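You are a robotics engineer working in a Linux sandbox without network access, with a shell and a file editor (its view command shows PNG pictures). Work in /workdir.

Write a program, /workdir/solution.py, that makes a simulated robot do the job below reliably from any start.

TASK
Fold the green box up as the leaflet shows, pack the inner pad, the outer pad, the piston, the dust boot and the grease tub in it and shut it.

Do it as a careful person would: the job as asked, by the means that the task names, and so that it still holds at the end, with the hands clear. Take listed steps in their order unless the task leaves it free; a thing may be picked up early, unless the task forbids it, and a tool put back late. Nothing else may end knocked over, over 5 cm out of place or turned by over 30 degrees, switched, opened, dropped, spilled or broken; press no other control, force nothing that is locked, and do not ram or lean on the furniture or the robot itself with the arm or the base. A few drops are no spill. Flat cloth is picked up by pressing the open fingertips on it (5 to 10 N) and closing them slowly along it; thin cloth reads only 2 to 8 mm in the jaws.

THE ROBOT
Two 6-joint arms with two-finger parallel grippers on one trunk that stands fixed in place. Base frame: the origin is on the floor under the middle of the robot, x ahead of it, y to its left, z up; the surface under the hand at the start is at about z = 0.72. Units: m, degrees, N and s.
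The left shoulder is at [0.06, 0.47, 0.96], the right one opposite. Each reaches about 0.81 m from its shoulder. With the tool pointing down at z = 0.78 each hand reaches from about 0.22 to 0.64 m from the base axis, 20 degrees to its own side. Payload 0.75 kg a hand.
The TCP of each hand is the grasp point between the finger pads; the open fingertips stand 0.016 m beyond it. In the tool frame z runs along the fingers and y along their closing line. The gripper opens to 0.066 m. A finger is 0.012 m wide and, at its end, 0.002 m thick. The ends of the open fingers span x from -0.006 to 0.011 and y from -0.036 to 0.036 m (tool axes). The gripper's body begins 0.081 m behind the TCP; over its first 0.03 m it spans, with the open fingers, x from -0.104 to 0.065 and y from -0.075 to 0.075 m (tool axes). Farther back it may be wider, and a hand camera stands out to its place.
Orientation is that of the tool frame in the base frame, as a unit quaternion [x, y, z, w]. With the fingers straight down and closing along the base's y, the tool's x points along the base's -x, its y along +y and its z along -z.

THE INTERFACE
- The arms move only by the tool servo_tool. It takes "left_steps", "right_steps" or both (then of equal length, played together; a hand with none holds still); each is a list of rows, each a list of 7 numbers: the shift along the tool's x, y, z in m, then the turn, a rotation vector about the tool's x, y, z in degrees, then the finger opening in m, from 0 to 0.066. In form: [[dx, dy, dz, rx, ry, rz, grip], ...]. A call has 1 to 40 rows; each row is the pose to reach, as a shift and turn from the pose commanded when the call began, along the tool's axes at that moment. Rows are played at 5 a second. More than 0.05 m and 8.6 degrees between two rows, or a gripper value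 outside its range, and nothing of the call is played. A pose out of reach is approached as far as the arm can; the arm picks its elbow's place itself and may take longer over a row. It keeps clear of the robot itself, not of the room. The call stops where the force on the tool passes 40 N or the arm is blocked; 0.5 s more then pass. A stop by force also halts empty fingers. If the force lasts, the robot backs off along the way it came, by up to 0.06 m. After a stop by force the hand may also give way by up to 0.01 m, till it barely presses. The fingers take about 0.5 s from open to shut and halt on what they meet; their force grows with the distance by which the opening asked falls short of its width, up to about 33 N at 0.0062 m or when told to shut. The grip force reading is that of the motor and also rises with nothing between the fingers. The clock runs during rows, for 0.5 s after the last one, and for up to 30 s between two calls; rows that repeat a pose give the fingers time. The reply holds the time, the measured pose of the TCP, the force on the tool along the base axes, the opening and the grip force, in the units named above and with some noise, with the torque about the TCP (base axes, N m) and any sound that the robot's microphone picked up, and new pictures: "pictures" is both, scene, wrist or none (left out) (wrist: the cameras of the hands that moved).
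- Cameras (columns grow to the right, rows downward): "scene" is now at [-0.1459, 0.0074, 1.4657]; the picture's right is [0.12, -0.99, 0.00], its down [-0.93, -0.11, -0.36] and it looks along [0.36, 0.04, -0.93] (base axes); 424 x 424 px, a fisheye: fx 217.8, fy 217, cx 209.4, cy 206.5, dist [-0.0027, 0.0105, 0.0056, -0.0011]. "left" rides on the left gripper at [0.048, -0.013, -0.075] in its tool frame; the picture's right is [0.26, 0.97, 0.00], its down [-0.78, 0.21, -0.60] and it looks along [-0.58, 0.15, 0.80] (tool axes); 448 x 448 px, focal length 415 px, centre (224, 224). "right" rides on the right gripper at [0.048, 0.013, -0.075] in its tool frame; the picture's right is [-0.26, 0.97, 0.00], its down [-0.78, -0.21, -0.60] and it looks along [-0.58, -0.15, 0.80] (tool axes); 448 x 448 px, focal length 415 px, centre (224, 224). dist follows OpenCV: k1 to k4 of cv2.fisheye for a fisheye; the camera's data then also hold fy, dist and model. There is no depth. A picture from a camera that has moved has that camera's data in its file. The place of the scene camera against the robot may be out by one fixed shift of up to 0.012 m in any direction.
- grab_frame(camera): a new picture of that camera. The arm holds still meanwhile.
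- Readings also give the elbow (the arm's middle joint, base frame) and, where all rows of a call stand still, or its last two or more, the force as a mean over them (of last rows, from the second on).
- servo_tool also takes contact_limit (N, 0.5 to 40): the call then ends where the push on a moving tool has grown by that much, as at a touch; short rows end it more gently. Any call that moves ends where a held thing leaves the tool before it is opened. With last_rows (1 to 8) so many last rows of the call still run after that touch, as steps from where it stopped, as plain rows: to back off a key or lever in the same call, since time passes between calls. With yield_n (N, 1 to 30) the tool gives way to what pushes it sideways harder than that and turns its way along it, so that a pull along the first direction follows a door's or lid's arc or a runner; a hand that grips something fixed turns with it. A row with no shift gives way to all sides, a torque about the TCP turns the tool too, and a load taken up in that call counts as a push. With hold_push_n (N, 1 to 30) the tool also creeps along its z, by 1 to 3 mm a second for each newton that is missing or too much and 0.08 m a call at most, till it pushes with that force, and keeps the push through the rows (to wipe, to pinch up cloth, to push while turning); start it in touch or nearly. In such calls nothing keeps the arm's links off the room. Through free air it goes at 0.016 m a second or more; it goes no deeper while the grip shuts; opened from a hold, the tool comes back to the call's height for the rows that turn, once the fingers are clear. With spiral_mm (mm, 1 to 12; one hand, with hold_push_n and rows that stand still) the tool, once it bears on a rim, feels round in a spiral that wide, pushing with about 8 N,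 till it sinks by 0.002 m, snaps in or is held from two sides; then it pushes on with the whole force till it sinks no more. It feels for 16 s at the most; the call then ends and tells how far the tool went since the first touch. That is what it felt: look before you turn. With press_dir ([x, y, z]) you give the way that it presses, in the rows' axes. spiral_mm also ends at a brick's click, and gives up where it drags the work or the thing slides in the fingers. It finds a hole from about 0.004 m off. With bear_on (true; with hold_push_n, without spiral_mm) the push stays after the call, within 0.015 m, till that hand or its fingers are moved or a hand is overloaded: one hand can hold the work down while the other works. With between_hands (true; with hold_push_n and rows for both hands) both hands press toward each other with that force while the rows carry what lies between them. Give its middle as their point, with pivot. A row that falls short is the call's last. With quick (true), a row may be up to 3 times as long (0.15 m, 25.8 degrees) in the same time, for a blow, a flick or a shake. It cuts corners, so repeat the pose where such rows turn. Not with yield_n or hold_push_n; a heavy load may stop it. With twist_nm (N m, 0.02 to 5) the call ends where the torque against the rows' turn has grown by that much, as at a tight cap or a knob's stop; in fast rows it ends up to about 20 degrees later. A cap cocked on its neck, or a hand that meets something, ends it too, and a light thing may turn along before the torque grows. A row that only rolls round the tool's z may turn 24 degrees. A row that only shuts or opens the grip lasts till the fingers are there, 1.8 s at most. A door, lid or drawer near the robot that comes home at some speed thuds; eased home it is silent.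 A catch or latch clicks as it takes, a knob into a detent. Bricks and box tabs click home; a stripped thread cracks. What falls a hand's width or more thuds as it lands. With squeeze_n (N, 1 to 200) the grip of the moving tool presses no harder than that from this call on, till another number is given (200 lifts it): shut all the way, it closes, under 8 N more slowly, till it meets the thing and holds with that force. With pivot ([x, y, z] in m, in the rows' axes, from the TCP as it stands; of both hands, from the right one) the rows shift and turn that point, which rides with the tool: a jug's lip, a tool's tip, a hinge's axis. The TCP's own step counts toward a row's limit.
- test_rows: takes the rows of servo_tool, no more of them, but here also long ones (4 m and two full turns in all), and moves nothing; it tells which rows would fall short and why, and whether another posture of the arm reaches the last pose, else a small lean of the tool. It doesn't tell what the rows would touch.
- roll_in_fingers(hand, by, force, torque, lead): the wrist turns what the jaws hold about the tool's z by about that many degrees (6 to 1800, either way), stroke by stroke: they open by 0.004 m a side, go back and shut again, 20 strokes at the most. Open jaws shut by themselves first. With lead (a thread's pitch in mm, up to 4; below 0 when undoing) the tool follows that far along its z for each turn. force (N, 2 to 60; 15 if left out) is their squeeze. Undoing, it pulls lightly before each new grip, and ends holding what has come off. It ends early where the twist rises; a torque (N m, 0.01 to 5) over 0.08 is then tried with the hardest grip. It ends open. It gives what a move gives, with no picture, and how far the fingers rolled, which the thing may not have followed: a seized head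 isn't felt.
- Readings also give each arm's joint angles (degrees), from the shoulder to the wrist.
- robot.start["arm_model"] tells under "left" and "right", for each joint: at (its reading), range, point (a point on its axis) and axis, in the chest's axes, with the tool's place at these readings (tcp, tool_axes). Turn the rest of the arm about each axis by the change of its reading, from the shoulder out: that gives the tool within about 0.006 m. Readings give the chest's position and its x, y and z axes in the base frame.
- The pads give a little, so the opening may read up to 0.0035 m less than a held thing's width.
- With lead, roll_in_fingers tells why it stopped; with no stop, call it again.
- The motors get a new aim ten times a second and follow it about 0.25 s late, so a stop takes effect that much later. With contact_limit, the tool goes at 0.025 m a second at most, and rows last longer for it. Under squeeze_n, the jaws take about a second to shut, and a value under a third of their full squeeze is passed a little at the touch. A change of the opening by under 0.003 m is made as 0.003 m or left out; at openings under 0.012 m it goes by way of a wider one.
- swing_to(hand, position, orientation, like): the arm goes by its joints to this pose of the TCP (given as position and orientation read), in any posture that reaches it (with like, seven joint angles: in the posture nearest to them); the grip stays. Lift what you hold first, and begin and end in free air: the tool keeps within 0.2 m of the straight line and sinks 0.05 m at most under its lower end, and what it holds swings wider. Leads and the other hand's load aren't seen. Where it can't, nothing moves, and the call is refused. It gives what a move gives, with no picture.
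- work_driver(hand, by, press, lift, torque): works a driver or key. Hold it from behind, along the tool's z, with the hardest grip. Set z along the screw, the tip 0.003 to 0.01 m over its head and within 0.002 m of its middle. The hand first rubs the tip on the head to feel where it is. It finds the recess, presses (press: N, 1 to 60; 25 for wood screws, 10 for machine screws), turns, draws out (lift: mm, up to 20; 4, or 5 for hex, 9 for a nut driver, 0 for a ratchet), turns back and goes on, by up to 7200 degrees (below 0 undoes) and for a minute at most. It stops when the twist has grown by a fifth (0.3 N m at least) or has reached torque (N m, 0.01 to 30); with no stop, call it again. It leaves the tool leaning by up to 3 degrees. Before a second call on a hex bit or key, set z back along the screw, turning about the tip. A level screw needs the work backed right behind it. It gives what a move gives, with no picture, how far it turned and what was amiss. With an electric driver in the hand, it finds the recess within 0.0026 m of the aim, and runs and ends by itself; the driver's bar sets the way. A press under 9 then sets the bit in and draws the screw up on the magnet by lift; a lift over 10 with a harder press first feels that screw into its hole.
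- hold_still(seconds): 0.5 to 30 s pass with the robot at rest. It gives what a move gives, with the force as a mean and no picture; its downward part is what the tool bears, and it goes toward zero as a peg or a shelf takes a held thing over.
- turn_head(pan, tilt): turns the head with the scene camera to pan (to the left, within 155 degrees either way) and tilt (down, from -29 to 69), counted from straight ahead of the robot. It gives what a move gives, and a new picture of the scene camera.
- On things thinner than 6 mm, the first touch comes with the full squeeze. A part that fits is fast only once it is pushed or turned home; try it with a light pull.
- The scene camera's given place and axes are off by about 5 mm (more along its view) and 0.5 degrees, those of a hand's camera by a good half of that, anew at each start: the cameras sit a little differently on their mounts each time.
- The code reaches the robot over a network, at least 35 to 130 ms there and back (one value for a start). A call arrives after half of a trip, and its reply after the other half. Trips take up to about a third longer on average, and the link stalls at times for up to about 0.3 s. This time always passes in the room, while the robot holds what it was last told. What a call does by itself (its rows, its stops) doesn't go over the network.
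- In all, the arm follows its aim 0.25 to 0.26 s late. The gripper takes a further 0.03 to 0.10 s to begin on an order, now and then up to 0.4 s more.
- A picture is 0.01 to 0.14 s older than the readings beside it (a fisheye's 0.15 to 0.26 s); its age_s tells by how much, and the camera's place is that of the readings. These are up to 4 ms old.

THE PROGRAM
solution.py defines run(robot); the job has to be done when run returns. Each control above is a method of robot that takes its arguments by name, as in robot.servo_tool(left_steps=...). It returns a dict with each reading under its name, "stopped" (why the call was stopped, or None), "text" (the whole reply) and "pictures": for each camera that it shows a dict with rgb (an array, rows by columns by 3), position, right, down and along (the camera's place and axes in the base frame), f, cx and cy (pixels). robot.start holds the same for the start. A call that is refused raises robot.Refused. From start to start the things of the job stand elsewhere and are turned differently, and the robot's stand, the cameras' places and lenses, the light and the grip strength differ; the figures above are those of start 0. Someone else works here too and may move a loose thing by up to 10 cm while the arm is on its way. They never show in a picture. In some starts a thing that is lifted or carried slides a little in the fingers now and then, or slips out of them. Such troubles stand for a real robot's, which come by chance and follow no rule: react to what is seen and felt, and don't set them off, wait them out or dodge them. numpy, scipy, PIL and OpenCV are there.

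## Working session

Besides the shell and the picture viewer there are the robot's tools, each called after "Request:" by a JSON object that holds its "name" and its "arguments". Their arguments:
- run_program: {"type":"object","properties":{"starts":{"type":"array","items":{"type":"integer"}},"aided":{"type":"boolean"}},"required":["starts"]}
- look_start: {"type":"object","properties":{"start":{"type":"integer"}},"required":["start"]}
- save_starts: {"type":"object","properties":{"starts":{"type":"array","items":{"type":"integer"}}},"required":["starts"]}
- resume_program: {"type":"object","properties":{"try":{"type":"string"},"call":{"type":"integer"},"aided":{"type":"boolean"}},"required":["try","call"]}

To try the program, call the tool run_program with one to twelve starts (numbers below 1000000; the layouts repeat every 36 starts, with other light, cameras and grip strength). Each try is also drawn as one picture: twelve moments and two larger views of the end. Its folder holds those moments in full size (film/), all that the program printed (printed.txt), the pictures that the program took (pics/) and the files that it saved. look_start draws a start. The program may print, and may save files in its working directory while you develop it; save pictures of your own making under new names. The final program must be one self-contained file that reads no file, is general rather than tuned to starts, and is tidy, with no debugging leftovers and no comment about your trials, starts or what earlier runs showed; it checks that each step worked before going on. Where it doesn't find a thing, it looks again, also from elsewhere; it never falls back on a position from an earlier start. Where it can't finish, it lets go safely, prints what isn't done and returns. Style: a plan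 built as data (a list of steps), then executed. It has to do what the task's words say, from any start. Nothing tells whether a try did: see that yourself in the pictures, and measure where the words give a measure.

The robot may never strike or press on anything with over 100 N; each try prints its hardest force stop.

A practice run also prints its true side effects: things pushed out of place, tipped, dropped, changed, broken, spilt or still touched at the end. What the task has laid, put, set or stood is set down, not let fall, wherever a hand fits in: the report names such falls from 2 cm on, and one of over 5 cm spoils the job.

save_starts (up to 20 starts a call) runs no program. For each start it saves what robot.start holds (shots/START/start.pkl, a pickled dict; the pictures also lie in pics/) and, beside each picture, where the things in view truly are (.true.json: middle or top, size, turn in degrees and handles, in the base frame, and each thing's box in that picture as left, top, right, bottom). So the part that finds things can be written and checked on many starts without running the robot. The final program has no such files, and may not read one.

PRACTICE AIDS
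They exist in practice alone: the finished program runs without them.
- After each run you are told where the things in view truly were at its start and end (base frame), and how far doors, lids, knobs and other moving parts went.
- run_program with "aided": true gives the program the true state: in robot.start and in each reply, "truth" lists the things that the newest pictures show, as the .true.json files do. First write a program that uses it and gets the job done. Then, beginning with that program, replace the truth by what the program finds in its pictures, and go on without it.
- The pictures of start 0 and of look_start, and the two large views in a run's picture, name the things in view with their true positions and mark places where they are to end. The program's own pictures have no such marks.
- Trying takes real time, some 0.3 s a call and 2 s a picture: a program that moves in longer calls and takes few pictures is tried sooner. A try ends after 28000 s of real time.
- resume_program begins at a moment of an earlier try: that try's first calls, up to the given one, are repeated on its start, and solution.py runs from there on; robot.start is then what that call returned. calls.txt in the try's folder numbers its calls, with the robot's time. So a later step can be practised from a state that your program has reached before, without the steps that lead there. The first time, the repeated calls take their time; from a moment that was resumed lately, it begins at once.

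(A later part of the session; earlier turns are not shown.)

Request:
{"name": "run_program", "arguments": {"starts": [0,17,3,10,14,20,26,34], "aided": true}}

```text
start 0: the program ran to its end; ended at 738 s after 406 calls; force stops 1, the hardest at 40 N; side effects: pad box is still touched; picture: runs/069_start0/film.png
truly, at the start (base frame, m): green box middle [0.376, 0.179, 0.721], turned -1.0 degrees; inner pad middle [0.486, -0.064, 0.728], turned 117.0 degrees; green box inside top [0.376, 0.181, 0.723], turned -1.0 degrees; outer pad middle [0.583, -0.132, 0.728], turned 77.0 degrees; piston middle [0.508, -0.175, 0.733], turned 29.0 degrees; dust boot middle [0.361, -0.133, 0.728], turned -50.0 degrees; grease tub middle [0.39, -0.053, 0.732], turned -138.0 degrees; green box left side middle [0.251, 0.18, 0.721], turned to 0.0 degrees (shut 90.0, open 0.0); green box front wall middle [0.375, 0.078, 0.721], turned to -0.0 degrees (shut 90.0, open 0.0); green box left front ear middle [0.25, 0.078, 0.721], turned to -0.0 degrees (shut 90.0, open 0.0); green box wall top middle [0.375, 0.051, 0.721], turned to -0.0 degrees (shut 90.0, open 0.0); green box inner wall middle [0.374, 0.024, 0.721], turned to -0.0 degrees (shut 90.0, open 0.0); green box back wall middle [0.378, 0.28, 0.721], turned to -0.0 degrees (shut 90.0, open 0.0); green box left back ear middle [0.252, 0.281, 0.721], turned to 0.0 degrees (shut 90.0, open 0.0); coolant outlet middle [0.283, -0.273, 0.749], turned -90.0 degrees; green box right side middle [0.502, 0.177, 0.721], turned to 0.0 degrees (shut 90.0, open 0.0)
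truly, at the end (base frame, m): green box middle [0.426, 0.06, 0.721], turned -1.0 degrees; green box inside top [0.426, 0.062, 0.723], turned -1.0 degrees; outer pad middle [0.646, -0.134, 0.728], turned 78.0 degrees; green box left side middle [0.305, 0.062, 0.736], turned to 36.0 degrees (shut 90.0, open 0.0); green box left front ear middle [0.304, -0.041, 0.735], turned to -0.9 degrees (shut 90.0, open 0.0); green box front wall middle [0.425, -0.04, 0.722], turned to 0.2 degrees (shut 90.0, open 0.0); green box left back ear middle [0.306, 0.162, 0.736], turned to 0.1 degrees (shut 90.0, open 0.0); green box wall top middle [0.425, -0.068, 0.722], turned to -0.0 degrees (shut 90.0, open 0.0); green box back wall middle [0.427, 0.161, 0.721], turned to 0.1 degrees (shut 90.0, open 0.0); green box inner wall middle [0.425, -0.095, 0.722], turned to 0.1 degrees (shut 90.0, open 0.0); green box right side middle [0.528, 0.059, 0.746], turned to 89.5 degrees (shut 90.0, open 0.0); green box left lid wing middle [0.313, 0.261, 0.722], turned to 0.4 degrees (shut 90.0, open 0.0); green box lid middle [0.428, 0.257, 0.722], turned to -0.1 degrees (shut 90.0, open 0.0); green box right back ear middle [0.544, 0.155, 0.745], turned to -34.0 degrees (shut 90.0, open 0.0); green box right lid wing middle [0.544, 0.259, 0.722], turned to 0.3 degrees (shut 90.0, open 0.0); green box lid flap middle [0.429, 0.348, 0.722], turned to 0.2 degrees (shut 90.0, open 0.0)
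truly, parts that move: green box left side turns from 90 (shut) to 0 (open) degrees: 0 at the start, 0 to 70.2 on the way, 36 at the end; green box front wall turns from 90 (shut) to 0 (open) degrees: -0 at the start, -0 to 0.7 on the way, 0.2 at the end; green box left front ear turns from 90 (shut) to 0 (open) degrees: -0 at the start, -1 to 0.1 on the way, -0.9 at the end; green box wall top turns from 90 (shut) to 0 (open) degrees: -0 at the start, -0.1 to -0 on the way, -0 at the end; green box inner wall turns from 90 (shut) to 0 (open) degrees: -0 at the start, -0 to 0.1 on the way, 0.1 at the end; green box back wall turns from 90 (shut) to 0 (open) degrees: -0 at the start, -0.2 to 0.2 on the way, 0.1 at the end; green box left back ear turns from 90 (shut) to 0 (open) degrees: 0 at the start, 0 to 0.2 on the way, 0.1 at the end; green box right side turns from 90 (shut) to 0 (open) degrees: 0 at the start, 0 to 158.7 on the way, 89.5 at the end
328 329 0.87 1
338  fit 161 0.56 moved 1 2 -0.1 err -7 4 0.2 fearL 95(-1)? bearL -56(0)? | sideL 85(36)
head 0.73 243 243 0.83 2
341  fit 120 0.75 moved 2 3 -0.0 err -6 4 0.2 fearL 48(-99)? bearL -10(0)? | sideL 83(36)
pair cost 3.71
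floor right [ 0.    0.29 -0.96] cost 0.03 slack 16 gap 15 q [58. 48. 65.  8. 52. 55.]
head 0.73 238 233 0.83 6
347  fit 56 0.52 moved 0 -1 -0.1 err -6 3 0.1 fearL 2(-1)? bearL -9(0)? | sideL 83(36)
head 0.45 164 162 0.80 6
350  fit 102 0.63 moved -1 -0 0.1 err -7 3 0.1 fearL -60(-1)? bearL -50(0)? | sideL 84(36)
head 0.37 134 127 0.74 5
353  fit 26 0.63 moved -1 -2 -0.0 err -7 2 0.1 fearL -60(-1)? bearL 1(0)? | sideL 91(36)
head 0.47 168 167 0.80 5
356  fit 56 0.73 moved 1 -1 0.2 err -5 2 0.3 fearL -46(-1)? bearL -35(0)? | sideL 82(36)
head 0.6 208 207 0.84 3
fold the left back ear in: the box does not look as it should
head 0.95 331 331 0.87 3
364  fit 175 0.61 moved -1 -0 -0.0 err -7 3 0.1 fearL -26(-1)? bearL -60(0)? | sideL 86(36)
pair cost 3.71
floor right [ 0.    0.29 -0.96] cost 0.03 slack 16 gap 15 q [58. 48. 65.  8. 52. 55.]
head 0.74 242 235 0.84 6
370  fit 57 0.50 moved 1 -0 0.0 err -6 3 0.2 fearL 2(-1)? bearL -8(0)? | sideL 81(36)
head 0.46 163 163 0.80 3
373  fit 98 0.61 moved -1 1 0.1 err -8 4 0.3 fearL -60(-1)? bearL -50(0)? | sideL 84(36)
head 0.38 127 130 0.72 4
376  fit 27 1.00 moved -1 -1 -0.5 err -8 2 -0.3 fearL -60(-1)? bearL 5(0)? | sideL 84(36)
head 0.47 169 167 0.82 4
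379  fit 49 0.70 moved 1 -1 -0.0 err -6 2 0.2 fearL -44(-1)? bearL -4(0)? | sideL 84(36)
head 0.6 207 206 0.83 3
fold the left back ear in: the box does not look as it should
head 0.95 329 329 0.87 2
387  fit 165 0.57 moved 1 2 -0.2 err -7 3 0.1 fearL 95(-1)? bearL -57(0)? | sideL 85(36)
head 0.73 245 245 0.83 3
390  fit 126 0.77 moved 1 2 -0.1 err -7 3 0.2 fearL 45(-1)? bearL -10(0)? | sideL 83(36)
pair cost 3.71
floor right [ 0.    0.29 -0.96] cost 0.03 slack 16 gap 15 q [58. 49. 64.  7. 52. 55.]
head 0.73 237 236 0.82 8
396  fit 52 0.48 moved 0 -0 -0.1 err -6 3 0.0 fearL 2(-1)? bearL -8(0)? | sideL 82(36)
head 0.45 164 159 0.81 4
399  fit 96 0.61 moved -1 1 0.0 err -8 4 0.2 fearL -60(-1)? bearL -50(0)? | sideL 84(36)
head 0.37 127 116 0.74 5
402  fit 27 0.64 moved -0 -0 0.0 err -7 3 0.1 fearL -60(-1)? bearL 1(0)? | sideL 91(36)
head 0.47 170 169 0.82 4
405  fit 77 0.53 moved -2 -0 -0.2 err -8 3 -0.1 fearL -60(-1)? bearL -11(0)? | sideL 85(36)
head 0.35 146 146 0.78 3
fold the left back ear in: the box does not look as it should
GAVE UP

start 17: the program did not end by itself; ended at 69 s after 39 calls; force stops 0; side effects: none; picture: runs/069_start17/film.png
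truly, at the start (base frame, m): green box middle [0.433, 0.109, 0.721], turned -3.0 degrees; inner pad middle [0.274, -0.047, 0.728], turned 151.0 degrees; green box inside top [0.433, 0.111, 0.723], turned -3.0 degrees; outer pad middle [0.416, -0.133, 0.728], turned 27.0 degrees; piston middle [0.252, -0.162, 0.733], turned 159.0 degrees; dust boot middle [0.59, -0.194, 0.728], turned 90.0 degrees; grease tub middle [0.508, -0.15, 0.732], turned -98.0 degrees; coolant outlet middle [0.283, -0.273, 0.749], turned -90.0 degrees; rusty thermostat middle [0.498, -0.443, 0.745], turned -90.0 degrees; new thermostat middle [0.368, -0.443, 0.745], turned -90.0 degrees; green box left side middle [0.307, 0.116, 0.721], turned to 0.0 degrees (shut 90.0, open 0.0); green box left back ear middle [0.313, 0.216, 0.721], turned to 0.0 degrees (shut 90.0, open 0.0); green box left front ear middle [0.303, 0.013, 0.721], turned to -0.0 degrees (shut 90.0, open 0.0); green box back wall middle [0.438, 0.21, 0.721], turned to -0.0 degrees (shut 90.0, open 0.0); green box front wall middle [0.428, 0.009, 0.721], turned to -0.0 degrees (shut 90.0, open 0.0); green box left lid wing middle [0.328, 0.314, 0.721], turned to 0.0 degrees (shut 90.0, open 0.0)
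truly, at the end (base frame, m): green box middle [0.433, 0.109, 0.721], turned -3.0 degrees; inner pad middle [0.274, -0.047, 0.728], turned 151.0 degrees; green box inside top [0.433, 0.111, 0.723], turned -3.0 degrees; outer pad middle [0.416, -0.133, 0.728], turned 27.0 degrees; piston middle [0.252, -0.162, 0.733], turned 159.0 degrees; dust boot middle [0.59, -0.194, 0.728], turned 90.0 degrees; grease tub middle [0.508, -0.15, 0.732], turned -98.0 degrees; new thermostat middle [0.368, -0.443, 0.745], turned -90.0 degrees; gold flange nut middle [0.278, -0.453, 0.725], turned -61.0 degrees; gold flange nut middle [0.278, -0.403, 0.725], turned -61.0 degrees; scrap tray middle [0.378, -0.593, 0.735], turned -90.0 degrees; rusty thermostat middle [0.498, -0.443, 0.745], turned -90.0 degrees; green box lid flap middle [0.447, 0.396, 0.721], turned to 0.0 degrees (shut 90.0, open 0.0); green box left lid wing middle [0.328, 0.314, 0.721], turned to 0.0 degrees (shut 90.0, open 0.0); coolant outlet middle [0.283, -0.273, 0.749], turned -90.0 degrees; green box lid middle [0.443, 0.305, 0.721], turned to 0.0 degrees (shut 90.0, open 0.0)
truly, parts that move: green box left side turns from 90 (shut) to 0 (open) degrees: 0 at the start, 0 to 0 on the way, 0 at the end; green box left back ear turns from 90 (shut) to 0 (open) degrees: 0 at the start, 0 to 0 on the way, 0 at the end; green box left front ear turns from 90 (shut) to 0 (open) degrees: -0 at the start, -0 to -0 on the way, -0 at the end; green box back wall turns from 90 (shut) to 0 (open) degrees: -0 at the start, -0 to -0 on the way, -0 at the end; green box front wall turns from 90 (shut) to 0 (open) degrees: -0 at the start, -0 to -0 on the way, -0 at the end; green box left lid wing turns from 90 (shut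) to 0 (open) degrees: 0 at the start, 0 to 0 on the way, 0 at the end; green box lid flap turns from 90 (shut) to 0 (open) degrees: 0 at the start, 0 to 0 on the way, 0 at the end; green box inner wall turns from 90 (shut) to 0 (open) degrees: -0 at the start, -0 to -0 on the way, -0 at the end
== 0 find the blank | call 0 t 0
calibration ['l', 'l', 'l', 'r', 'r', 'r'] [0.2 0.2 0.2 0.2 0.4 0.3]
== 1 find the parts | call 22 t 36
parts {'inner pad': ([0.27, -0.043], 0.9), 'outer pad': ([0.414, -0.129], 0.92), 'piston': ([0.252, -0.158], 0.78), 'dust boot': ([0.587, -0.189], 0.87), 'grease tub': ([0.504, -0.147], 0.91)} 13
== 2 clear the inner pad out of the way | call 39 t 69

start 3: the program ran to its end; ended at 1381 s after 724 calls; force stops 2, the hardest at 40 N; side effects: none; picture: runs/069_start3/film.png
truly, at the start (base frame, m): green box middle [0.456, 0.103, 0.721], turned -3.0 degrees; inner pad middle [0.348, -0.158, 0.728], turned -23.0 degrees; green box inside top [0.456, 0.105, 0.723], turned -3.0 degrees; outer pad middle [0.474, -0.199, 0.728], turned -87.0 degrees; piston middle [0.343, -0.243, 0.733], turned -123.0 degrees; dust boot middle [0.55, -0.165, 0.728], turned -4.0 degrees; grease tub middle [0.634, -0.186, 0.732], turned -150.0 degrees; green box left front ear middle [0.325, 0.008, 0.721], turned to -0.0 degrees (shut 90.0, open 0.0); green box left side middle [0.331, 0.11, 0.721], turned to 0.0 degrees (shut 90.0, open 0.0); green box front wall middle [0.451, 0.003, 0.721], turned to -0.0 degrees (shut 90.0, open 0.0); green box wall top middle [0.449, -0.025, 0.721], turned to -0.0 degrees (shut 90.0, open 0.0); green box inner wall middle [0.448, -0.052, 0.721], turned to -0.0 degrees (shut 90.0, open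 0.0); green box left back ear middle [0.336, 0.21, 0.721], turned to 0.0 degrees (shut 90.0, open 0.0); green box back wall middle [0.462, 0.204, 0.721], turned to -0.0 degrees (shut 90.0, open 0.0); coolant outlet middle [0.283, -0.373, 0.749], turned -90.0 degrees; green box right front ear middle [0.576, -0.006, 0.721], turned to -0.0 degrees (shut 90.0, open 0.0)
truly, at the end (base frame, m): green box middle [0.338, -0.022, 0.721], turned 0.0 degrees; inner pad middle [0.296, -0.044, 0.731], turned 0.0 degrees; green box inside top [0.338, -0.02, 0.723], turned 0.0 degrees; outer pad middle [0.315, 0.014, 0.731], turned 0.0 degrees; piston middle [0.405, -0.022, 0.736], turned 28.0 degrees; new thermostat middle [0.368, -0.543, 0.745], turned -90.0 degrees; coolant outlet middle [0.283, -0.373, 0.749], turned -90.0 degrees; rusty thermostat middle [0.498, -0.543, 0.745], turned -90.0 degrees; scrap tray middle [0.378, -0.693, 0.735], turned -90.0 degrees
truly, parts that move: green box left front ear turns from 90 (shut) to 0 (open) degrees: -0 at the start, -67.1 to 172 on the way, 89.6 at the end; green box left side turns from 90 (shut) to 0 (open) degrees: 0 at the start, 0 to 157.3 on the way, 91.3 at the end; green box front wall turns from 90 (shut) to 0 (open) degrees: -0 at the start, -0.1 to 90.5 on the way, 89.5 at the end; green box wall top turns from 90 (shut) to 0 (open) degrees: -0 at the start, -0.3 to 98.4 on the way, 79.6 at the end; green box inner wall turns from 90 (shut) to 0 (open) degrees: -0 at the start, -0 to 110.2 on the way, 99.4 at the end; green box left back ear turns from 90 (shut) to 0 (open) degrees: 0 at the start, -67 to 172 on the way, 89.5 at the end; green box back wall turns from 90 (shut) to 0 (open) degrees: -0 at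 the start, -0.1 to 90.6 on the way, 87.4 at the end; green box right front ear turns from 90 (shut) to 0 (open) degrees: -0 at the start, -44.1 to 172 on the way, 89.6 at the end
force on the tool passed its limit at 40 N (the readings are from after the stop); the commanded pose is now the measured one []
696 lift       tip 2 291 2.5 miss 0.0 0.0 0.0 F -0 -0 -1 w 0.0 g 0 | front 90.5 | 335 -12 721 y0 t0
697 lift       tip 1 189 162.9 miss 0.8 -1.1 4.8 F 0 1 -8 w 0.0 g 0 | flap 65.4 lid 21.5 | 335 -12 721 y0 t0
698 lift       tip 3 302 60.5 miss 2.9 -2.9 2.5 F 8 -3 -9 w 0.0 g 0 | flap 60.4 lid 6.1 | 335 -12 721 y-1 t0
lid left [ 0.   -0.77 -0.64] cost 0.02 slack 23 gap 16 q [ -1.  28. 136.  79.  53.  21.]
701 up         tip 1 187 126.2 miss 0.9 -0.4 1.4 F 0 2 -9 w 0.0 g 0 | front 89.8 lid 17.7 | 336 -12 721 y-1 t0
702 up         tip -0 33 167.7 miss -0.2 -0.8 0.9 F -8 12 0 w 0.0 g 0 | lid 22.6 | 336 -12 721 y-1 t0
703 up         tip 1 29 128.9 miss 0.6 -5.1 4.2 F 2 -1 6 w 0.0 g 0 | back 90.5 flap 59.9 lid 33.8 | 336 -11 721 y-1 t0
704 up         tip 0 40 80.3 miss 0.2 -0.3 0.2 F -6 9 6 w 0.0 g 0 | bearL 90.0 bearR 90.0 lid 53.6 | 336 -11 721 y-1 t0
705 left       tip -2 -107 73.9 miss -2.3 -2.2 3.4 F 8 7 -9 w 0.0 g 22 | lid 54.5 | 336 -11 721 y-1 t0
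706 down       tip 1 27 69.7 miss 1.5 1.4 -2.0 F -8 12 6 w 0.0 g 0 | lid 69.5 | 336 -14 721 y-1 t0
flap right [-0.    0.36 -0.93] cost 0.04 slack 26 gap 36 q [ 43.  25. 111.  30.  35. 107.]
711 steer      tip -0 -93 63.7 miss -0.5 -3.9 -0.7 F -9 -10 2 w 0.0 g 23 | flap 62.4 | 336 -14 721 y-1 t0
712 steer      tip -0 -80 55.5 miss -0.2 -3.3 -3.9 F -9 -14 -0 w 0.0 g 22 | flap 87.7 lid 68.4 | 336 -14 721 y-1 t0
713 steer      tip -0 -64 54.6 miss -0.3 -0.5 -0.8 F -9 -14 1 w 0.0 g 22 | flap 111.6 lid 67.8 | 336 -15 721 y-1 t0
714 home       tip 2 24 66.0 miss 2.3 6.3 -2.2 F -10 22 15 w 0.0 g 0 | flap 116.4 lid 74.1 | 337 -15 721 y-1 t0
stopped: stopped in row 5 (left hand): the force on the tool passed its limit at 40 N (the readings are from after the stop); the commanded pose is now the measured one []
715 home       tip 3 23 65.5 miss 0.0 0.0 0.0 F -2 3 1 w 0.0 g 0 | back 90.0 flap 115.0 lid 75.8 | 338 -17 721 y-1 t0
716 away       tip -2 -117 111.5 miss -2.5 -2.7 3.2 F 8 10 -6 w 0.0 g 22 | back 86.0 bearL 89.4 bearR 89.3 flap 91.8 lid 79.9 | 338 -20 721 y-1 t0
717 home       tip 2 15 51.7 miss 1.9 3.2 -1.8 F -4 10 21 w 0.0 g 0 | back 90.6 bearL 92.2 bearR 92.1 flap 88.4 lid 92.0 wingR 94.5 | 338 -22 721 y0 t0
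718 home       tip 1 12 112.7 miss 0.7 -0.1 -0.8 F -0 2 -8 w 0.0 g 0 | back 87.4 bearL 89.5 bearR 89.4 flap 86.2 lid 93.5 | 338 -22 721 y0 t0
723 END        |  | 338 -22 721 y0 t0

start 10: the program ran to its end; ended at 1531 s after 802 calls; force stops 1, the hardest at 52 N; side effects: none; picture: runs/069_start10/film.png
truly, at the start (base frame, m): green box middle [0.351, 0.166, 0.721], turned -6.0 degrees; inner pad middle [0.26, -0.058, 0.728], turned -1.0 degrees; green box inside top [0.352, 0.168, 0.723], turned -6.0 degrees; outer pad middle [0.441, -0.095, 0.728], turned -24.0 degrees; piston middle [0.266, -0.136, 0.733], turned -77.0 degrees; dust boot middle [0.568, -0.066, 0.728], turned 113.0 degrees; grease tub middle [0.329, -0.139, 0.732], turned 104.0 degrees; green box back wall middle [0.362, 0.266, 0.721], turned to -0.0 degrees (shut 90.0, open 0.0); green box right side middle [0.476, 0.153, 0.721], turned to 0.0 degrees (shut 90.0, open 0.0); green box front wall middle [0.341, 0.066, 0.721], turned to -0.0 degrees (shut 90.0, open 0.0); coolant outlet middle [0.283, -0.273, 0.749], turned -90.0 degrees; green box right back ear middle [0.486, 0.253, 0.721], turned to 0.0 degrees (shut 90.0, open 0.0); green box inner wall middle [0.336, 0.012, 0.721], turned to -0.0 degrees (shut 90.0, open 0.0); green box wall top middle [0.338, 0.038, 0.721], turned to -0.0 degrees (shut 90.0, open 0.0); green box left side middle [0.226, 0.179, 0.721], turned to 0.0 degrees (shut 90.0, open 0.0); green box right front ear middle [0.466, 0.051, 0.721], turned to -0.0 degrees (shut 90.0, open 0.0)
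truly, at the end (base frame, m): green box middle [0.334, -0.01, 0.721], turned 0.0 degrees; inner pad middle [0.291, -0.025, 0.731], turned 3.0 degrees; green box inside top [0.334, -0.008, 0.723], turned 0.0 degrees; outer pad middle [0.308, 0.032, 0.731], turned -1.0 degrees; new thermostat middle [0.368, -0.443, 0.745], turned -90.0 degrees; scrap tray middle [0.378, -0.593, 0.735], turned -90.0 degrees; rusty thermostat middle [0.498, -0.443, 0.745], turned -90.0 degrees; coolant outlet middle [0.283, -0.273, 0.749], turned -90.0 degrees
truly, parts that move: green box back wall turns from 90 (shut) to 0 (open) degrees: -0 at the start, -0.1 to 90.8 on the way, 87.6 at the end; green box right side turns from 90 (shut) to 0 (open) degrees: 0 at the start, 0 to 159.1 on the way, 90.9 at the end; green box front wall turns from 90 (shut) to 0 (open) degrees: -0 at the start, -0.1 to 90.7 on the way, 89.5 at the end; green box right back ear turns from 90 (shut) to 0 (open) degrees: 0 at the start, -72.8 to 172 on the way, 93 at the end; green box inner wall turns from 90 (shut) to 0 (open) degrees: -0 at the start, -0 to 110.3 on the way, 99 at the end; green box wall top turns from 90 (shut) to 0 (open) degrees: -0 at the start, -0.2 to 98.6 on the way, 80 at the end; green box left side turns from 90 (shut) to 0 (open) degrees: 0 at the start, 0 to 156.9 on the way, 90.8 at the end; green box right front ear turns from 90 (shut) to 0 (open) degrees: -0 at the start, -72.8 to 172 on the way, 89.6 at the end
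| 331 -6 721 y0 t0
lid left [-0.   -0.47 -0.88] cost 0.04 slack 20 gap 44 q [ 14.  16. 135.  54.  36.  54.]
stopped: stopped in row 7 (left hand): the force on the tool passed its limit at 52 N (the readings are from after the stop); the commanded pose is now the measured one []
775 lift       tip 0 299 2.0 miss 0.0 0.0 0.0 F -1 1 4 w 0.0 g 0 |  | 332 -6 721 y0 t0
776 lift       tip -3 191 163.0 miss -2.8 0.4 4.9 F 1 2 -9 w 0.0 g 0 | flap 62.6 lid 13.8 | 332 -6 721 y0 t0
777 lift       tip 3 304 62.6 miss 3.0 -0.3 4.6 F 10 -4 -10 w 0.0 g 0 | flap 61.9 lid -0.1 | 332 -6 721 y0 t0
lid left [-0.   -0.77 -0.64] cost 0.02 slack 24 gap 16 q [ -1.  28. 136.  76.  54.  19.]
780 up         tip 0 187 127.4 miss 0.2 -1.2 2.6 F 1 2 -10 w 0.0 g 0 | lid 9.6 | 332 -6 721 y0 t0
781 up         tip -1 34 167.7 miss -1.3 -0.2 0.9 F -9 13 -0 w 0.0 g 0 | front 90.0 lid 22.8 | 332 -6 721 y0 t0
782 up         tip -1 31 129.3 miss -1.1 -3.5 4.7 F 3 -2 6 w 0.0 g 0 | back 90.5 flap 61.4 front 89.5 lid 33.3 | 332 -6 721 y0 t0
783 up         tip -1 39 81.5 miss -0.9 -0.7 1.4 F -6 9 7 w 0.0 g 1 | bearL 90.1 lid 52.8 | 332 -6 721 y0 t0
784 left       tip -2 -106 69.2 miss -2.0 -0.9 -1.1 F 8 8 -10 w 0.0 g 21 | lid 53.5 | 332 -6 721 y0 t0
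785 down       tip 0 27 70.0 miss 0.0 1.5 -1.8 F -7 13 6 w 0.0 g 0 | lid 68.1 | 333 -9 721 y0 t0
flap right [ 0.    0.45 -0.89] cost 0.03 slack 21 gap 35 q [ 42.  25. 115.  43.  31. -85.]
790 steer      tip 0 -90 62.9 miss 0.1 -0.2 -0.9 F -9 -10 4 w 0.0 g 21 |  | 333 -9 721 y-1 t0
791 steer      tip 1 -80 55.8 miss 0.5 -3.5 -3.0 F -8 -16 2 w 0.0 g 21 | flap 79.4 | 333 -9 721 y-1 t0
792 steer      tip 2 -70 52.8 miss 1.7 -6.7 -2.0 F -15 -29 9 w 0.0 g 21 | bearL 94.7 bearR 94.9 fearL 90.9 flap 94.9 front 90.7 lid 66.7 | 334 -9 721 y0 t0
793 home       tip -0 23 61.5 miss -0.3 5.8 -6.7 F -6 13 7 w 0.0 g 0 | back 88.5 bearL 91.7 bearR 94.1 fearL 89.6 flap 107.0 front 89.5 inner 99.2 lid 81.2 | 334 -8 721 y0 t0
794 home       tip -0 21 60.6 miss -0.1 6.5 -1.0 F -8 23 22 w 0.0 g 0 | back 89.0 bearL 89.6 bearR 92.2 flap 110.1 | 334 -8 721 y0 t0
795 away       tip 2 -115 108.4 miss 2.2 -1.1 0.6 F 9 9 -6 w 0.0 g 21 | flap 87.0 lid 92.9 | 334 -8 721 y0 t0
796 home       tip -2 18 49.2 miss -2.5 5.8 -4.3 F -8 17 19 w 0.0 g 0 | back 90.7 bearL 92.8 bearR 93.0 flap 88.4 lid 92.0 | 334 -10 721 y0 t0
797 home       tip -2 10 115.3 miss -1.7 -1.9 1.8 F -0 1 -9 w 0.0 g 0 | back 87.6 bearL 89.7 flap 85.1 lid 94.6 | 334 -10 721 y0 t0
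801 END        |  | 334 -10 721 y0 t0

start 14: the program did not end by itself; ended at 66 s after 38 calls; force stops 0; side effects: none; picture: runs/069_start14/film.png
truly, at the start (base frame, m): green box middle [0.341, 0.208, 0.721], turned 23.0 degrees; inner pad middle [0.295, -0.036, 0.728], turned -35.0 degrees; green box inside top [0.341, 0.21, 0.723], turned 23.0 degrees; outer pad middle [0.274, -0.145, 0.728], turned 151.0 degrees; piston middle [0.382, -0.102, 0.733], turned -122.0 degrees; dust boot middle [0.515, -0.146, 0.728], turned -156.0 degrees; grease tub middle [0.512, -0.05, 0.732], turned -131.0 degrees; green box front wall middle [0.38, 0.115, 0.721], turned to -0.0 degrees (shut 90.0, open 0.0); green box wall top middle [0.391, 0.09, 0.721], turned to -0.0 degrees (shut 90.0, open 0.0); green box inner wall middle [0.401, 0.065, 0.721], turned to -0.0 degrees (shut 90.0, open 0.0); green box right front ear middle [0.497, 0.162, 0.721], turned to -0.0 degrees (shut 90.0, open 0.0); green box right side middle [0.458, 0.257, 0.721], turned to 0.0 degrees (shut 90.0, open 0.0); green box left front ear middle [0.265, 0.066, 0.721], turned to -0.0 degrees (shut 90.0, open 0.0); green box left side middle [0.225, 0.16, 0.721], turned to 0.0 degrees (shut 90.0, open 0.0); green box back wall middle [0.303, 0.302, 0.721], turned to -0.0 degrees (shut 90.0, open 0.0); green box right back ear middle [0.419, 0.349, 0.721], turned to 0.0 degrees (shut 90.0, open 0.0)
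truly, at the end (base frame, m): green box middle [0.341, 0.208, 0.721], turned 23.0 degrees; inner pad middle [0.295, -0.036, 0.728], turned -35.0 degrees; green box inside top [0.341, 0.21, 0.723], turned 23.0 degrees; outer pad middle [0.274, -0.145, 0.728], turned 151.0 degrees; piston middle [0.382, -0.102, 0.733], turned -122.0 degrees; dust boot middle [0.515, -0.146, 0.728], turned -156.0 degrees; grease tub middle [0.512, -0.05, 0.732], turned -131.0 degrees; new thermostat middle [0.368, -0.443, 0.745], turned -90.0 degrees; gold flange nut middle [0.278, -0.453, 0.725], turned -61.0 degrees; green box right lid wing middle [0.371, 0.437, 0.721], turned to 0.0 degrees (shut 90.0, open 0.0); gold flange nut middle [0.278, -0.403, 0.725], turned -61.0 degrees; green box lid flap middle [0.231, 0.474, 0.721], turned to 0.0 degrees (shut 90.0, open 0.0); green box lid middle [0.266, 0.39, 0.721], turned to -0.0 degrees (shut 90.0, open 0.0); scrap tray middle [0.378, -0.593, 0.735], turned -90.0 degrees; rusty thermostat middle [0.498, -0.443, 0.745], turned -90.0 degrees; green box right back ear middle [0.419, 0.349, 0.721], turned to 0.0 degrees (shut 90.0, open 0.0)
truly, parts that move: green box front wall turns from 90 (shut) to 0 (open) degrees: -0 at the start, -0 to -0 on the way, -0 at the end; green box wall top turns from 90 (shut) to 0 (open) degrees: -0 at the start, -0 to -0 on the way, -0 at the end; green box inner wall turns from 90 (shut) to 0 (open) degrees: -0 at the start, -0 to -0 on the way, -0 at the end; green box right front ear turns from 90 (shut) to 0 (open) degrees: -0 at the start, -0 to -0 on the way, -0 at the end; green box right side turns from 90 (shut) to 0 (open) degrees: 0 at the start, 0 to 0 on the way, 0 at the end; green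 box left front ear turns from 90 (shut) to 0 (open) degrees: -0 at the start, -0 to -0 on the way, -0 at the end; green box left side turns from 90 (shut) to 0 (open) degrees: 0 at the start, 0 to 0 on the way, 0 at the end; green box back wall turns from 90 (shut) to 0 (open) degrees: -0 at the start, -0 to -0 on the way, -0 at the end
== 0 find the blank | call 0 t 0
calibration ['l', 'l', 'l', 'r', 'r', 'r'] [0.3 0.4 0.2 0.2 0.5 0.3]
== 1 find the parts | call 22 t 38
parts {'inner pad': ([0.296, -0.032], 0.91), 'outer pad': ([0.276, -0.141], 0.84), 'piston': ([0.384, -0.098], 0.96), 'dust boot': ([0.515, -0.142], 0.96), 'grease tub': ([0.514, -0.047], 0.93)} 13
== 2 clear the inner pad out of the way | call 38 t 66

start 20: the program ran to its end; ended at 1166 s after 603 calls; force stops 1, the hardest at 40 N; side effects: pad box is still touched; picture: runs/069_start20/film.png
truly, at the start (base frame, m): green box middle [0.334, 0.239, 0.721], turned -18.0 degrees; inner pad middle [0.44, -0.136, 0.728], turned 130.0 degrees; green box inside top [0.335, 0.241, 0.723], turned -18.0 degrees; outer pad middle [0.302, -0.078, 0.728], turned 172.0 degrees; piston middle [0.575, -0.109, 0.733], turned 167.0 degrees; dust boot middle [0.291, -0.154, 0.728], turned -20.0 degrees; grease tub middle [0.443, -0.044, 0.732], turned 170.0 degrees; green box right front ear middle [0.422, 0.103, 0.721], turned to -0.0 degrees (shut 90.0, open 0.0); green box right side middle [0.454, 0.2, 0.721], turned to 0.0 degrees (shut 90.0, open 0.0); green box front wall middle [0.303, 0.143, 0.721], turned to -0.0 degrees (shut 90.0, open 0.0); green box wall top middle [0.295, 0.117, 0.721], turned to -0.0 degrees (shut 90.0, open 0.0); green box inner wall middle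 [0.286, 0.092, 0.721], turned to -0.0 degrees (shut 90.0, open 0.0); green box right back ear middle [0.485, 0.296, 0.721], turned to 0.0 degrees (shut 90.0, open 0.0); green box back wall middle [0.365, 0.335, 0.721], turned to -0.0 degrees (shut 90.0, open 0.0); green box left side middle [0.215, 0.278, 0.721], turned to 0.0 degrees (shut 90.0, open 0.0); green box left back ear middle [0.246, 0.373, 0.721], turned to 0.0 degrees (shut 90.0, open 0.0)
truly, at the end (base frame, m): green box middle [0.331, 0.061, 0.721], turned 1.0 degrees; inner pad middle [0.521, -0.224, 0.728], turned -150.0 degrees; green box inside top [0.331, 0.063, 0.723], turned 1.0 degrees; outer pad middle [0.486, -0.333, 0.728], turned -149.0 degrees; piston middle [0.575, -0.109, 0.733], turned 167.0 degrees; dust boot middle [0.368, -0.403, 0.728], turned -55.0 degrees; grease tub middle [0.51, -0.429, 0.732], turned 136.0 degrees; green box back wall middle [0.33, 0.162, 0.721], turned to 0.1 degrees (shut 90.0, open 0.0); green box right back ear middle [0.406, 0.136, 0.746], turned to 89.3 degrees (shut 90.0, open 0.0); green box left back ear middle [0.256, 0.133, 0.745], turned to 91.9 degrees (shut 90.0, open 0.0); green box right side middle [0.434, 0.062, 0.746], turned to 87.7 degrees (shut 90.0, open 0.0); green box left side middle [0.23, 0.06, 0.746], turned to 89.9 degrees (shut 90.0, open 0.0); green box inner wall middle [0.333, -0.073, 0.773], turned to 10.5 degrees (shut 90.0, open 0.0); green box lid middle [0.329, 0.258, 0.722], turned to -0.0 degrees (shut 90.0, open 0.0); green box wall top middle [0.332, -0.057, 0.752], turned to 9.6 degrees (shut 90.0, open 0.0); green box right front ear middle [0.405, -0.011, 0.747], turned to 89.8 degrees (shut 90.0, open 0.0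)
truly, parts that move: green box right front ear turns from 90 (shut) to 0 (open) degrees: -0 at the start, -34.6 to 172 on the way, 89.8 at the end; green box right side turns from 90 (shut) to 0 (open) degrees: 0 at the start, 0 to 148.4 on the way, 87.7 at the end; green box front wall turns from 90 (shut) to 0 (open) degrees: -0 at the start, -0.1 to 36.5 on the way, 35.1 at the end; green box wall top turns from 90 (shut) to 0 (open) degrees: -0 at the start, -0.2 to 25.5 on the way, 9.6 at the end; green box inner wall turns from 90 (shut) to 0 (open) degrees: -0 at the start, -0 to 28.1 on the way, 10.5 at the end; green box right back ear turns from 90 (shut) to 0 (open) degrees: 0 at the start, -34.5 to 172 on the way, 89.3 at the end; green box back wall turns from 90 (shut) to 0 (open) degrees: -0 at the start, -0.1 to 0.1 on the way, 0.1 at the end; green box left side turns from 90 (shut) to 0 (open) degrees: 0 at the start, 0 to 152.3 on the way, 89.9 at the end
332 64 721 y0 t0
528 near       tip 113 -14 37.1 miss 2.3 1.3 5.1 F 18 16 -7 w 0.0 g 16 | sideR 91.9 | 332 64 721 y0 t0
531  fit 107 0.66 moved -2 -5 -0.2 err -2 -6 -0.5 sideR 88(88) | 
== 15 fold the front wall up and roll the inner wall over | call 536 t 1030
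floor left [-0.   -0.56 -0.83] cost 0.01 slack 15 gap 23 q [ 41.  24. 118.  61.  28. -16.]
head 0.71 170 173 0.93 7
541  fit 107 0.84 moved 2 3 0.3 err -0 -3 -0.3 front 1(0) | 
inner wall right [ 0.    0.07 -1.  ] cost 0.05 slack 22 gap 42 q [53. 32. 93.  3. 51. 50.]
545 work       tip -0 -124 33.9 miss -0.2 -1.1 -1.7 F -11 -27 11 w 66.0 g 1 | inner 28.1 sideR 87.8 top 25.5 | 333 63 721 y0 t0
548  fit 145 0.90 moved -1 1 -0.4 err -2 -1 -0.6 front -1(0) | 
front wall right [ 0.14  0.58 -0.8 ] cost 5.38 slack 5 gap 6 q [ 45.  18. 128.  87.  17. -33.]
554  fit 204 0.83 moved 2 -0 -0.3 err -1 -1 -0.9 front 38(-99) | inner 6(11)
fold the front wall up and roll the inner wall over: the right hand cannot get at the inner wall
head 0.83 223 222 0.93 12
560  fit 220 0.84 moved -3 -3 0.8 err -4 -4 -0.1  | 
floor left [-0.   -0.56 -0.83] cost 0.01 slack 15 gap 24 q [ 41.  24. 119.  61.  27. -16.]
head 0.72 162 164 0.90 8
565  fit 281 0.85 moved 5 3 -0.3 err 1 -0 -0.5 front 36(-99) | 
fold the front wall up and roll the inner wall over: the right hand cannot get at the inner wall
head 0.83 226 226 0.94 12
571  fit 223 0.89 moved -5 -4 0.3 err -4 -3 -0.2  | 
box right [ 0.  0. -1.] cost 1.16 slack 13 gap 25 q [  61.   51.   58.    1.   70. -136.]
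box left [ 0.  0. -1.] cost 0.00 slack 21 gap 62 q [ 41.  19. 118.  -2.  42.  -2.]
head 0.62 109 108 0.89 10
slide {'left': [2.0, -1.0], 'right': [-1.0, -1.0]}
slide {'left': [3.0, -1.0], 'right': [-0.0, -1.0]}
slide {'left': [3.0, -1.0], 'right': [-0.0, -1.0]}
587  fit 233 0.65 moved 0 -1 0.3 err -5 -3 -0.3  | top 6(10)
floor left [ 0.   -0.56 -0.83] cost 0.02 slack 15 gap 24 q [ 42.  23. 120.  62.  27. -17.]
head 0.69 153 155 0.88 6
592  fit 164 0.83 moved 5 4 -0.1 err 0 1 -0.5 front 38(-99) | inner 6(10)
fold the front wall up and roll the inner wall over: the right hand cannot get at the inner wall
head 0.82 219 219 0.92 14
598  fit 222 0.88 moved -3 -6 0.3 err -4 -4 -0.3  | 
floor left [ 0.   -0.56 -0.83] cost 0.01 slack 15 gap 24 q [ 42.  23. 119.  62.  27. -16.]
head 0.7 157 158 0.90 10
603  fit 207 0.87 moved 5 5 -0.2 err 1 1 -0.5 front 37(-99) | inner 7(10)
fold the front wall up and roll the inner wall over: the right hand cannot get at the inner wall
GAVE UP

start 26: the program ran to its end; ended at 1552 s after 783 calls; force stops 5, the hardest at 50 N; side effects: none; picture: runs/069_start26/film.png
truly, at the start (base frame, m): green box middle [0.415, 0.071, 0.721], turned 20.0 degrees; inner pad middle [0.282, -0.202, 0.728], turned 12.0 degrees; green box inside top [0.415, 0.073, 0.723], turned 20.0 degrees; outer pad middle [0.421, -0.19, 0.728], turned -144.0 degrees; piston middle [0.598, -0.168, 0.733], turned -131.0 degrees; dust boot middle [0.516, -0.147, 0.728], turned 152.0 degrees; grease tub middle [0.586, -0.07, 0.732], turned 179.0 degrees; rusty thermostat middle [0.498, -0.543, 0.745], turned -90.0 degrees; coolant outlet middle [0.283, -0.373, 0.749], turned -90.0 degrees; new thermostat middle [0.368, -0.543, 0.745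], turned -90.0 degrees; green box back wall middle [0.38, 0.166, 0.721], turned to -0.0 degrees (shut 90.0, open 0.0); green box left back ear middle [0.263, 0.122, 0.721], turned to 0.0 degrees (shut 90.0, open 0.0); leaflet middle [0.736, -0.533, 0.853], turned -90.0 degrees; green box left side middle [0.298, 0.028, 0.721], turned to 0.0 degrees (shut 90.0, open 0.0); green box inner wall middle [0.469, -0.074, 0.721], turned to -0.0 degrees (shut 90.0, open 0.0); green box left lid wing middle [0.238, 0.218, 0.721], turned to 0.0 degrees (shut 90.0, open 0.0)
truly, at the end (base frame, m): green box middle [0.355, -0.105, 0.721], turned 0.0 degrees; inner pad middle [0.313, -0.113, 0.731], turned 0.0 degrees; green box inside top [0.355, -0.103, 0.723], turned 0.0 degrees; outer pad middle [0.331, -0.067, 0.731], turned -160.0 degrees; piston middle [0.426, -0.092, 0.736], turned -133.0 degrees; dust boot middle [0.39, -0.121, 0.731], turned -60.0 degrees; grease tub middle [0.392, -0.062, 0.735], turned 160.0 degrees; new thermostat middle [0.368, -0.543, 0.745], turned -90.0 degrees; coolant outlet middle [0.283, -0.373, 0.749], turned -90.0 degrees; rusty thermostat middle [0.498, -0.543, 0.745], turned -90.0 degrees; scrap tray middle [0.378, -0.693, 0.735], turned -90.0 degrees; green box wall top middle [0.355, -0.178, 0.77], turned to 80.4 degrees (shut 90.0, open 0.0); green box front wall middle [0.355, -0.182, 0.746], turned to 89.5 degrees (shut 90.0, open 0.0); green box inner wall middle [0.355, -0.175, 0.747], turned to 98.6 degrees (shut 90.0, open 0.0)
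truly, parts that move: green box back wall turns from 90 (shut) to 0 (open) degrees: -0 at the start, -0.1 to 35.5 on the way, 21.6 at the end; green box left back ear turns from 90 (shut) to 0 (open) degrees: 0 at the start, -73 to 172 on the way, 88.3 at the end; green box left side turns from 90 (shut) to 0 (open) degrees: 0 at the start, 0 to 159.2 on the way, 91.6 at the end; green box inner wall turns from 90 (shut) to 0 (open) degrees: -0 at the start, -0 to 111 on the way, 98.6 at the end; green box left lid wing turns from 90 (shut) to 0 (open) degrees: 0 at the start, 0 to 152.9 on the way, 90.3 at the end; green box lid flap turns from 90 (shut) to 0 (open) degrees: 0 at the start, 0 to 121.5 on the way, 60.7 at the end; green box right lid wing turns from 90 (shut) to 0 (open) degrees: 0 at the start, 0 to 161.9 on the way, 96.2 at the end; green box wall top turns from 90 (shut) to 0 (open) degrees: -0 at the start, -0.1 to 98.5 on the way, 80.4 at the end
 0.0 g 0 |  | 345 -6 721 y0 t0
lid left [ 0.   -0.77 -0.64] cost 0.02 slack 21 gap 16 q [  1.  28. 136.  69.  50.  20.]
762 up         tip 2 187 127.7 miss 2.1 -0.6 2.9 F 1 2 -9 w 0.0 g 0 | front 89.5 inner 98.6 lid 13.0 top 80.4 | 347 -35 721 y0 t0
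763 up         tip -0 32 171.4 miss -0.5 -2.5 4.6 F -10 13 2 w 0.1 g 0 | lid 61.8 | 346 -55 721 y-2 t0
764 up         tip 2 26 152.5 miss 2.5 -8.3 27.8 F -3 6 25 w 0.4 g 1 | lid 88.4 | 348 -59 721 y-2 t0
stopped: stopped in row 3 (left hand): the force on the tool passed its limit at 50 N (the readings are from after the stop); the commanded pose is now the measured one []
765 up         tip 4 24 152.3 miss 0.0 0.0 0.0 F -5 6 -1 w 0.0 g 0 | bearL 94.5 | 350 -61 721 y-3 t0
766 left       tip 4 -103 72.6 miss 4.4 1.7 2.3 F 9 8 -10 w 0.0 g 26 | lid 87.9 | 350 -61 721 y-3 t0
stopped: stopped in row 9 (left hand): the force on the tool passed its limit at 40 N (the readings are from after the stop); the commanded pose is now the measured one []
767 down       tip 8 17 152.7 miss 0.0 0.0 0.0 F 3 -3 1 w 0.1 g 0 | wingL 91.4 | 353 -67 721 y-3 t0
flap right [-0.    0.45 -0.89] cost 0.03 slack 20 gap 42 q [ 41.  25. 113.  47.  29. -83.]
770 steer      tip -2 -91 60.5 miss -1.7 -1.3 -3.3 F -9 -10 4 w 0.0 g 26 |  | 353 -67 721 y-3 t0
771 steer      tip -2 -74 57.9 miss -1.9 2.0 -0.9 F -10 -11 4 w 0.0 g 26 | bearL 97.9 | 353 -67 721 y-3 t0
772 steer      tip -3 -60 54.5 miss -3.4 3.4 -0.3 F -9 -11 6 w 0.0 g 25 | back 21.2 bearL 96.9 | 353 -67 721 y-3 t0
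stopped: stopped in row 11 (left hand): the force on the tool passed its limit at 40 N (the readings are from after the stop); the commanded pose is now the measured one []
773 home       tip 9 12 153.0 miss 0.0 0.0 0.0 F 1 -4 0 w 0.1 g 0 | back 22.6 bearL 106.4 lid 87.4 wingL 92.5 | 354 -69 721 y-3 t0
stopped: stopped in row 10 (left hand): the force on the tool passed its limit at 40 N (the readings are from after the stop); the commanded pose is now the measured one []
774 home       tip 10 9 152.6 miss 0.0 0.0 0.0 F 0 -3 1 w 0.1 g 0 | bearL 114.2 lid 88.0 wingL 94.3 | 355 -70 721 y-3 t0
775 away       tip 2 -113 107.3 miss 1.9 1.0 -0.5 F 10 10 -7 w 0.0 g 25 |  | 355 -70 721 y-3 t0
776 home       tip -6 26 31.0 miss -6.3 13.7 -22.5 F -9 14 5 w 0.0 g 0 | back 35.5 bearL 88.4 bearR 92.2 lid 58.8 wingL 90.3 | 355 -100 721 y-1 t0
777 home       tip 0 13 113.8 miss 0.2 0.8 0.3 F -1 3 -8 w 0.0 g 0 | back 34.3 lid 61.4 | 355 -105 721 y0 t0
782 END        |  | 355 -105 721 y0 t0

start 34: the program ran to its end; ended at 1445 s after 757 calls; force stops 1, the hardest at 40 N; side effects: none; picture: runs/069_start34/film.png
truly, at the start (base frame, m): green box middle [0.419, 0.02, 0.721], turned -4.0 degrees; inner pad middle [0.285, -0.14, 0.728], turned -55.0 degrees; green box inside top [0.419, 0.022, 0.723], turned -4.0 degrees; outer pad middle [0.587, -0.21, 0.728], turned -152.0 degrees; piston middle [0.32, -0.273, 0.733], turned 165.0 degrees; dust boot middle [0.4, -0.21, 0.728], turned -4.0 degrees; grease tub middle [0.615, -0.116, 0.732], turned -122.0 degrees; green box back wall middle [0.426, 0.12, 0.721], turned to -0.0 degrees (shut 90.0, open 0.0); green box left side middle [0.293, 0.028, 0.721], turned to 0.0 degrees (shut 90.0,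 open 0.0); green box front wall middle [0.412, -0.081, 0.721], turned to -0.0 degrees (shut 90.0, open 0.0); green box right side middle [0.544, 0.011, 0.721], turned to 0.0 degrees (shut 90.0, open 0.0); green box left back ear middle [0.3, 0.128, 0.721], turned to 0.0 degrees (shut 90.0, open 0.0); green box right back ear middle [0.551, 0.111, 0.721], turned to 0.0 degrees (shut 90.0, open 0.0); green box wall top middle [0.41, -0.108, 0.721], turned to -0.0 degrees (shut 90.0, open 0.0); green box lid middle [0.432, 0.216, 0.721], turned to 0.0 degrees (shut 90.0, open 0.0); green box left front ear middle [0.286, -0.074, 0.721], turned to -0.0 degrees (shut 90.0, open 0.0)
truly, at the end (base frame, m): green box middle [0.341, -0.02, 0.721], turned -1.0 degrees; inner pad middle [0.299, -0.038, 0.731], turned -1.0 degrees; green box inside top [0.341, -0.019, 0.723], turned -1.0 degrees; outer pad middle [0.316, 0.022, 0.731], turned -4.0 degrees; piston middle [0.41, -0.021, 0.736], turned -46.0 degrees; dust boot middle [0.371, -0.042, 0.731], turned 66.0 degrees; grease tub middle [0.375, 0.011, 0.742], turned -142.0 degrees; new thermostat middle [0.368, -0.543, 0.745], turned -90.0 degrees; coolant outlet middle [0.283, -0.373, 0.749], turned -90.0 degrees; rusty thermostat middle [0.498, -0.543, 0.745], turned -90.0 degrees; scrap tray middle [0.378, -0.693, 0.735], turned -90.0 degrees
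truly, parts that move: green box back wall turns from 90 (shut) to 0 (open) degrees: -0 at the start, -0.3 to 90.8 on the way, 87.4 at the end; green box left side turns from 90 (shut) to 0 (open) degrees: 0 at the start, 0 to 156 on the way, 91.2 at the end; green box front wall turns from 90 (shut) to 0 (open) degrees: -0 at the start, -0.1 to 90.6 on the way, 89.5 at the end; green box right side turns from 90 (shut) to 0 (open) degrees: 0 at the start, 0 to 153.5 on the way, 89.7 at the end; green box left back ear turns from 90 (shut) to 0 (open) degrees: 0 at the start, -62.9 to 172 on the way, 89.5 at the end; green box right back ear turns from 90 (shut) to 0 (open) degrees: 0 at the start, -52.5 to 172 on the way, 89.4 at the end; green box wall top turns from 90 (shut) to 0 (open) degrees: -0 at the start, -0.1 to 98.1 on the way, 81.2 at the end; green box lid turns from 90 (shut) to 0 (open) degrees: 0 at the start, -0.2 to 94.9 on the way, 93.1 at the end
 y-1 t0
lid left [-0.   -0.47 -0.88] cost 0.02 slack 18 gap 44 q [ 13.  17. 134.  56.  34.  55.]
stopped: stopped in row 8 (left hand): the force on the tool passed its limit at 40 N (the readings are from after the stop); the commanded pose is now the measured one []
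730 lift       tip 2 295 2.2 miss 0.0 0.0 0.0 F -3 -1 1 w 0.0 g 0 |  | 341 -11 721 y-1 t0
731 lift       tip 2 189 163.8 miss 2.1 -0.9 5.7 F -1 2 -8 w 0.0 g 0 | flap 62.6 lid 13.7 | 341 -11 721 y0 t0
732 lift       tip 1 304 59.9 miss 1.2 -0.6 1.9 F 10 -4 -9 w 0.0 g 0 | flap 61.5 front 90.0 lid -0.1 | 341 -11 721 y0 t0
lid left [-0.01 -0.77 -0.64] cost 0.02 slack 23 gap 16 q [ -1.  28. 135.  77.  52.  20.]
735 up         tip 1 189 126.7 miss 0.8 1.1 1.9 F -2 3 -9 w 0.0 g 0 | lid 9.4 | 341 -10 721 y0 t0
736 up         tip -0 34 168.2 miss -0.2 -0.4 1.4 F -10 13 -1 w 0.0 g 0 | front 89.5 lid 22.4 | 341 -10 721 y0 t0
737 up         tip -2 32 127.2 miss -1.6 -1.9 2.5 F 4 -1 8 w 0.0 g 0 | back 90.6 flap 61.0 lid 32.8 | 341 -10 721 y0 t0
738 up         tip -1 40 80.6 miss -1.2 -0.3 0.5 F -8 11 6 w 0.0 g 0 | lid 52.7 | 341 -10 721 y0 t0
739 left       tip 1 -105 69.2 miss 1.5 0.3 -1.3 F 7 8 -10 w 0.0 g 17 | lid 53.7 | 341 -10 721 y0 t0
740 down       tip 1 28 69.0 miss 0.7 1.9 -2.7 F -8 13 5 w 0.0 g 0 | bearL 90.4 lid 68.6 | 342 -13 721 y-1 t0
flap right [ 0.    0.36 -0.93] cost 0.04 slack 21 gap 36 q [ 44.  24. 113.  30.  30. 112.]
745 steer      tip -0 -90 61.0 miss -0.3 -1.1 -3.4 F -9 -11 3 w 0.0 g 16 | flap 65.0 | 342 -13 721 y-1 t0
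746 steer      tip -0 -79 54.5 miss -0.4 -3.1 -4.8 F -6 -13 2 w 0.0 g 16 | bearL 91.0 flap 85.3 lid 67.9 | 342 -14 721 y-1 t0
747 steer      tip -0 -60 54.5 miss -0.3 2.9 -0.8 F -8 -13 2 w 0.0 g 16 | flap 114.8 lid 66.9 | 342 -14 721 y-1 t0
748 home       tip 2 23 67.2 miss 2.4 5.7 -1.0 F -13 23 16 w 0.0 g 0 | bearL 91.8 flap 118.6 lid 71.1 | 343 -16 721 y-1 t0
749 home       tip 3 22 66.1 miss 3.2 6.7 4.5 F -10 24 26 w 0.0 g 0 | bearL 95.2 bearR 95.4 flap 117.0 lid 72.3 | 344 -17 721 y-1 t0
750 away       tip 1 -115 107.9 miss 1.4 -0.3 -0.4 F 8 10 -6 w 0.0 g 16 | back 87.5 bearL 89.5 bearR 89.4 flap 84.8 inner 97.8 lid 94.9 | 341 -20 721 y-1 t0
751 home       tip -1 17 50.3 miss -1.4 5.1 -3.2 F -11 16 17 w 0.0 g 0 | back 90.6 bearL 90.7 bearR 90.9 flap 88.2 lid 92.1 | 341 -20 721 y-1 t0
752 home       tip -0 12 117.0 miss -0.5 0.1 3.5 F -2 3 -8 w 0.0 g 0 | back 87.4 bearL 89.5 bearR 89.4 flap 86.6 lid 93.1 | 341 -20 721 y-1 t0
756 END        |  | 341 -20 721 y-1 t0
```

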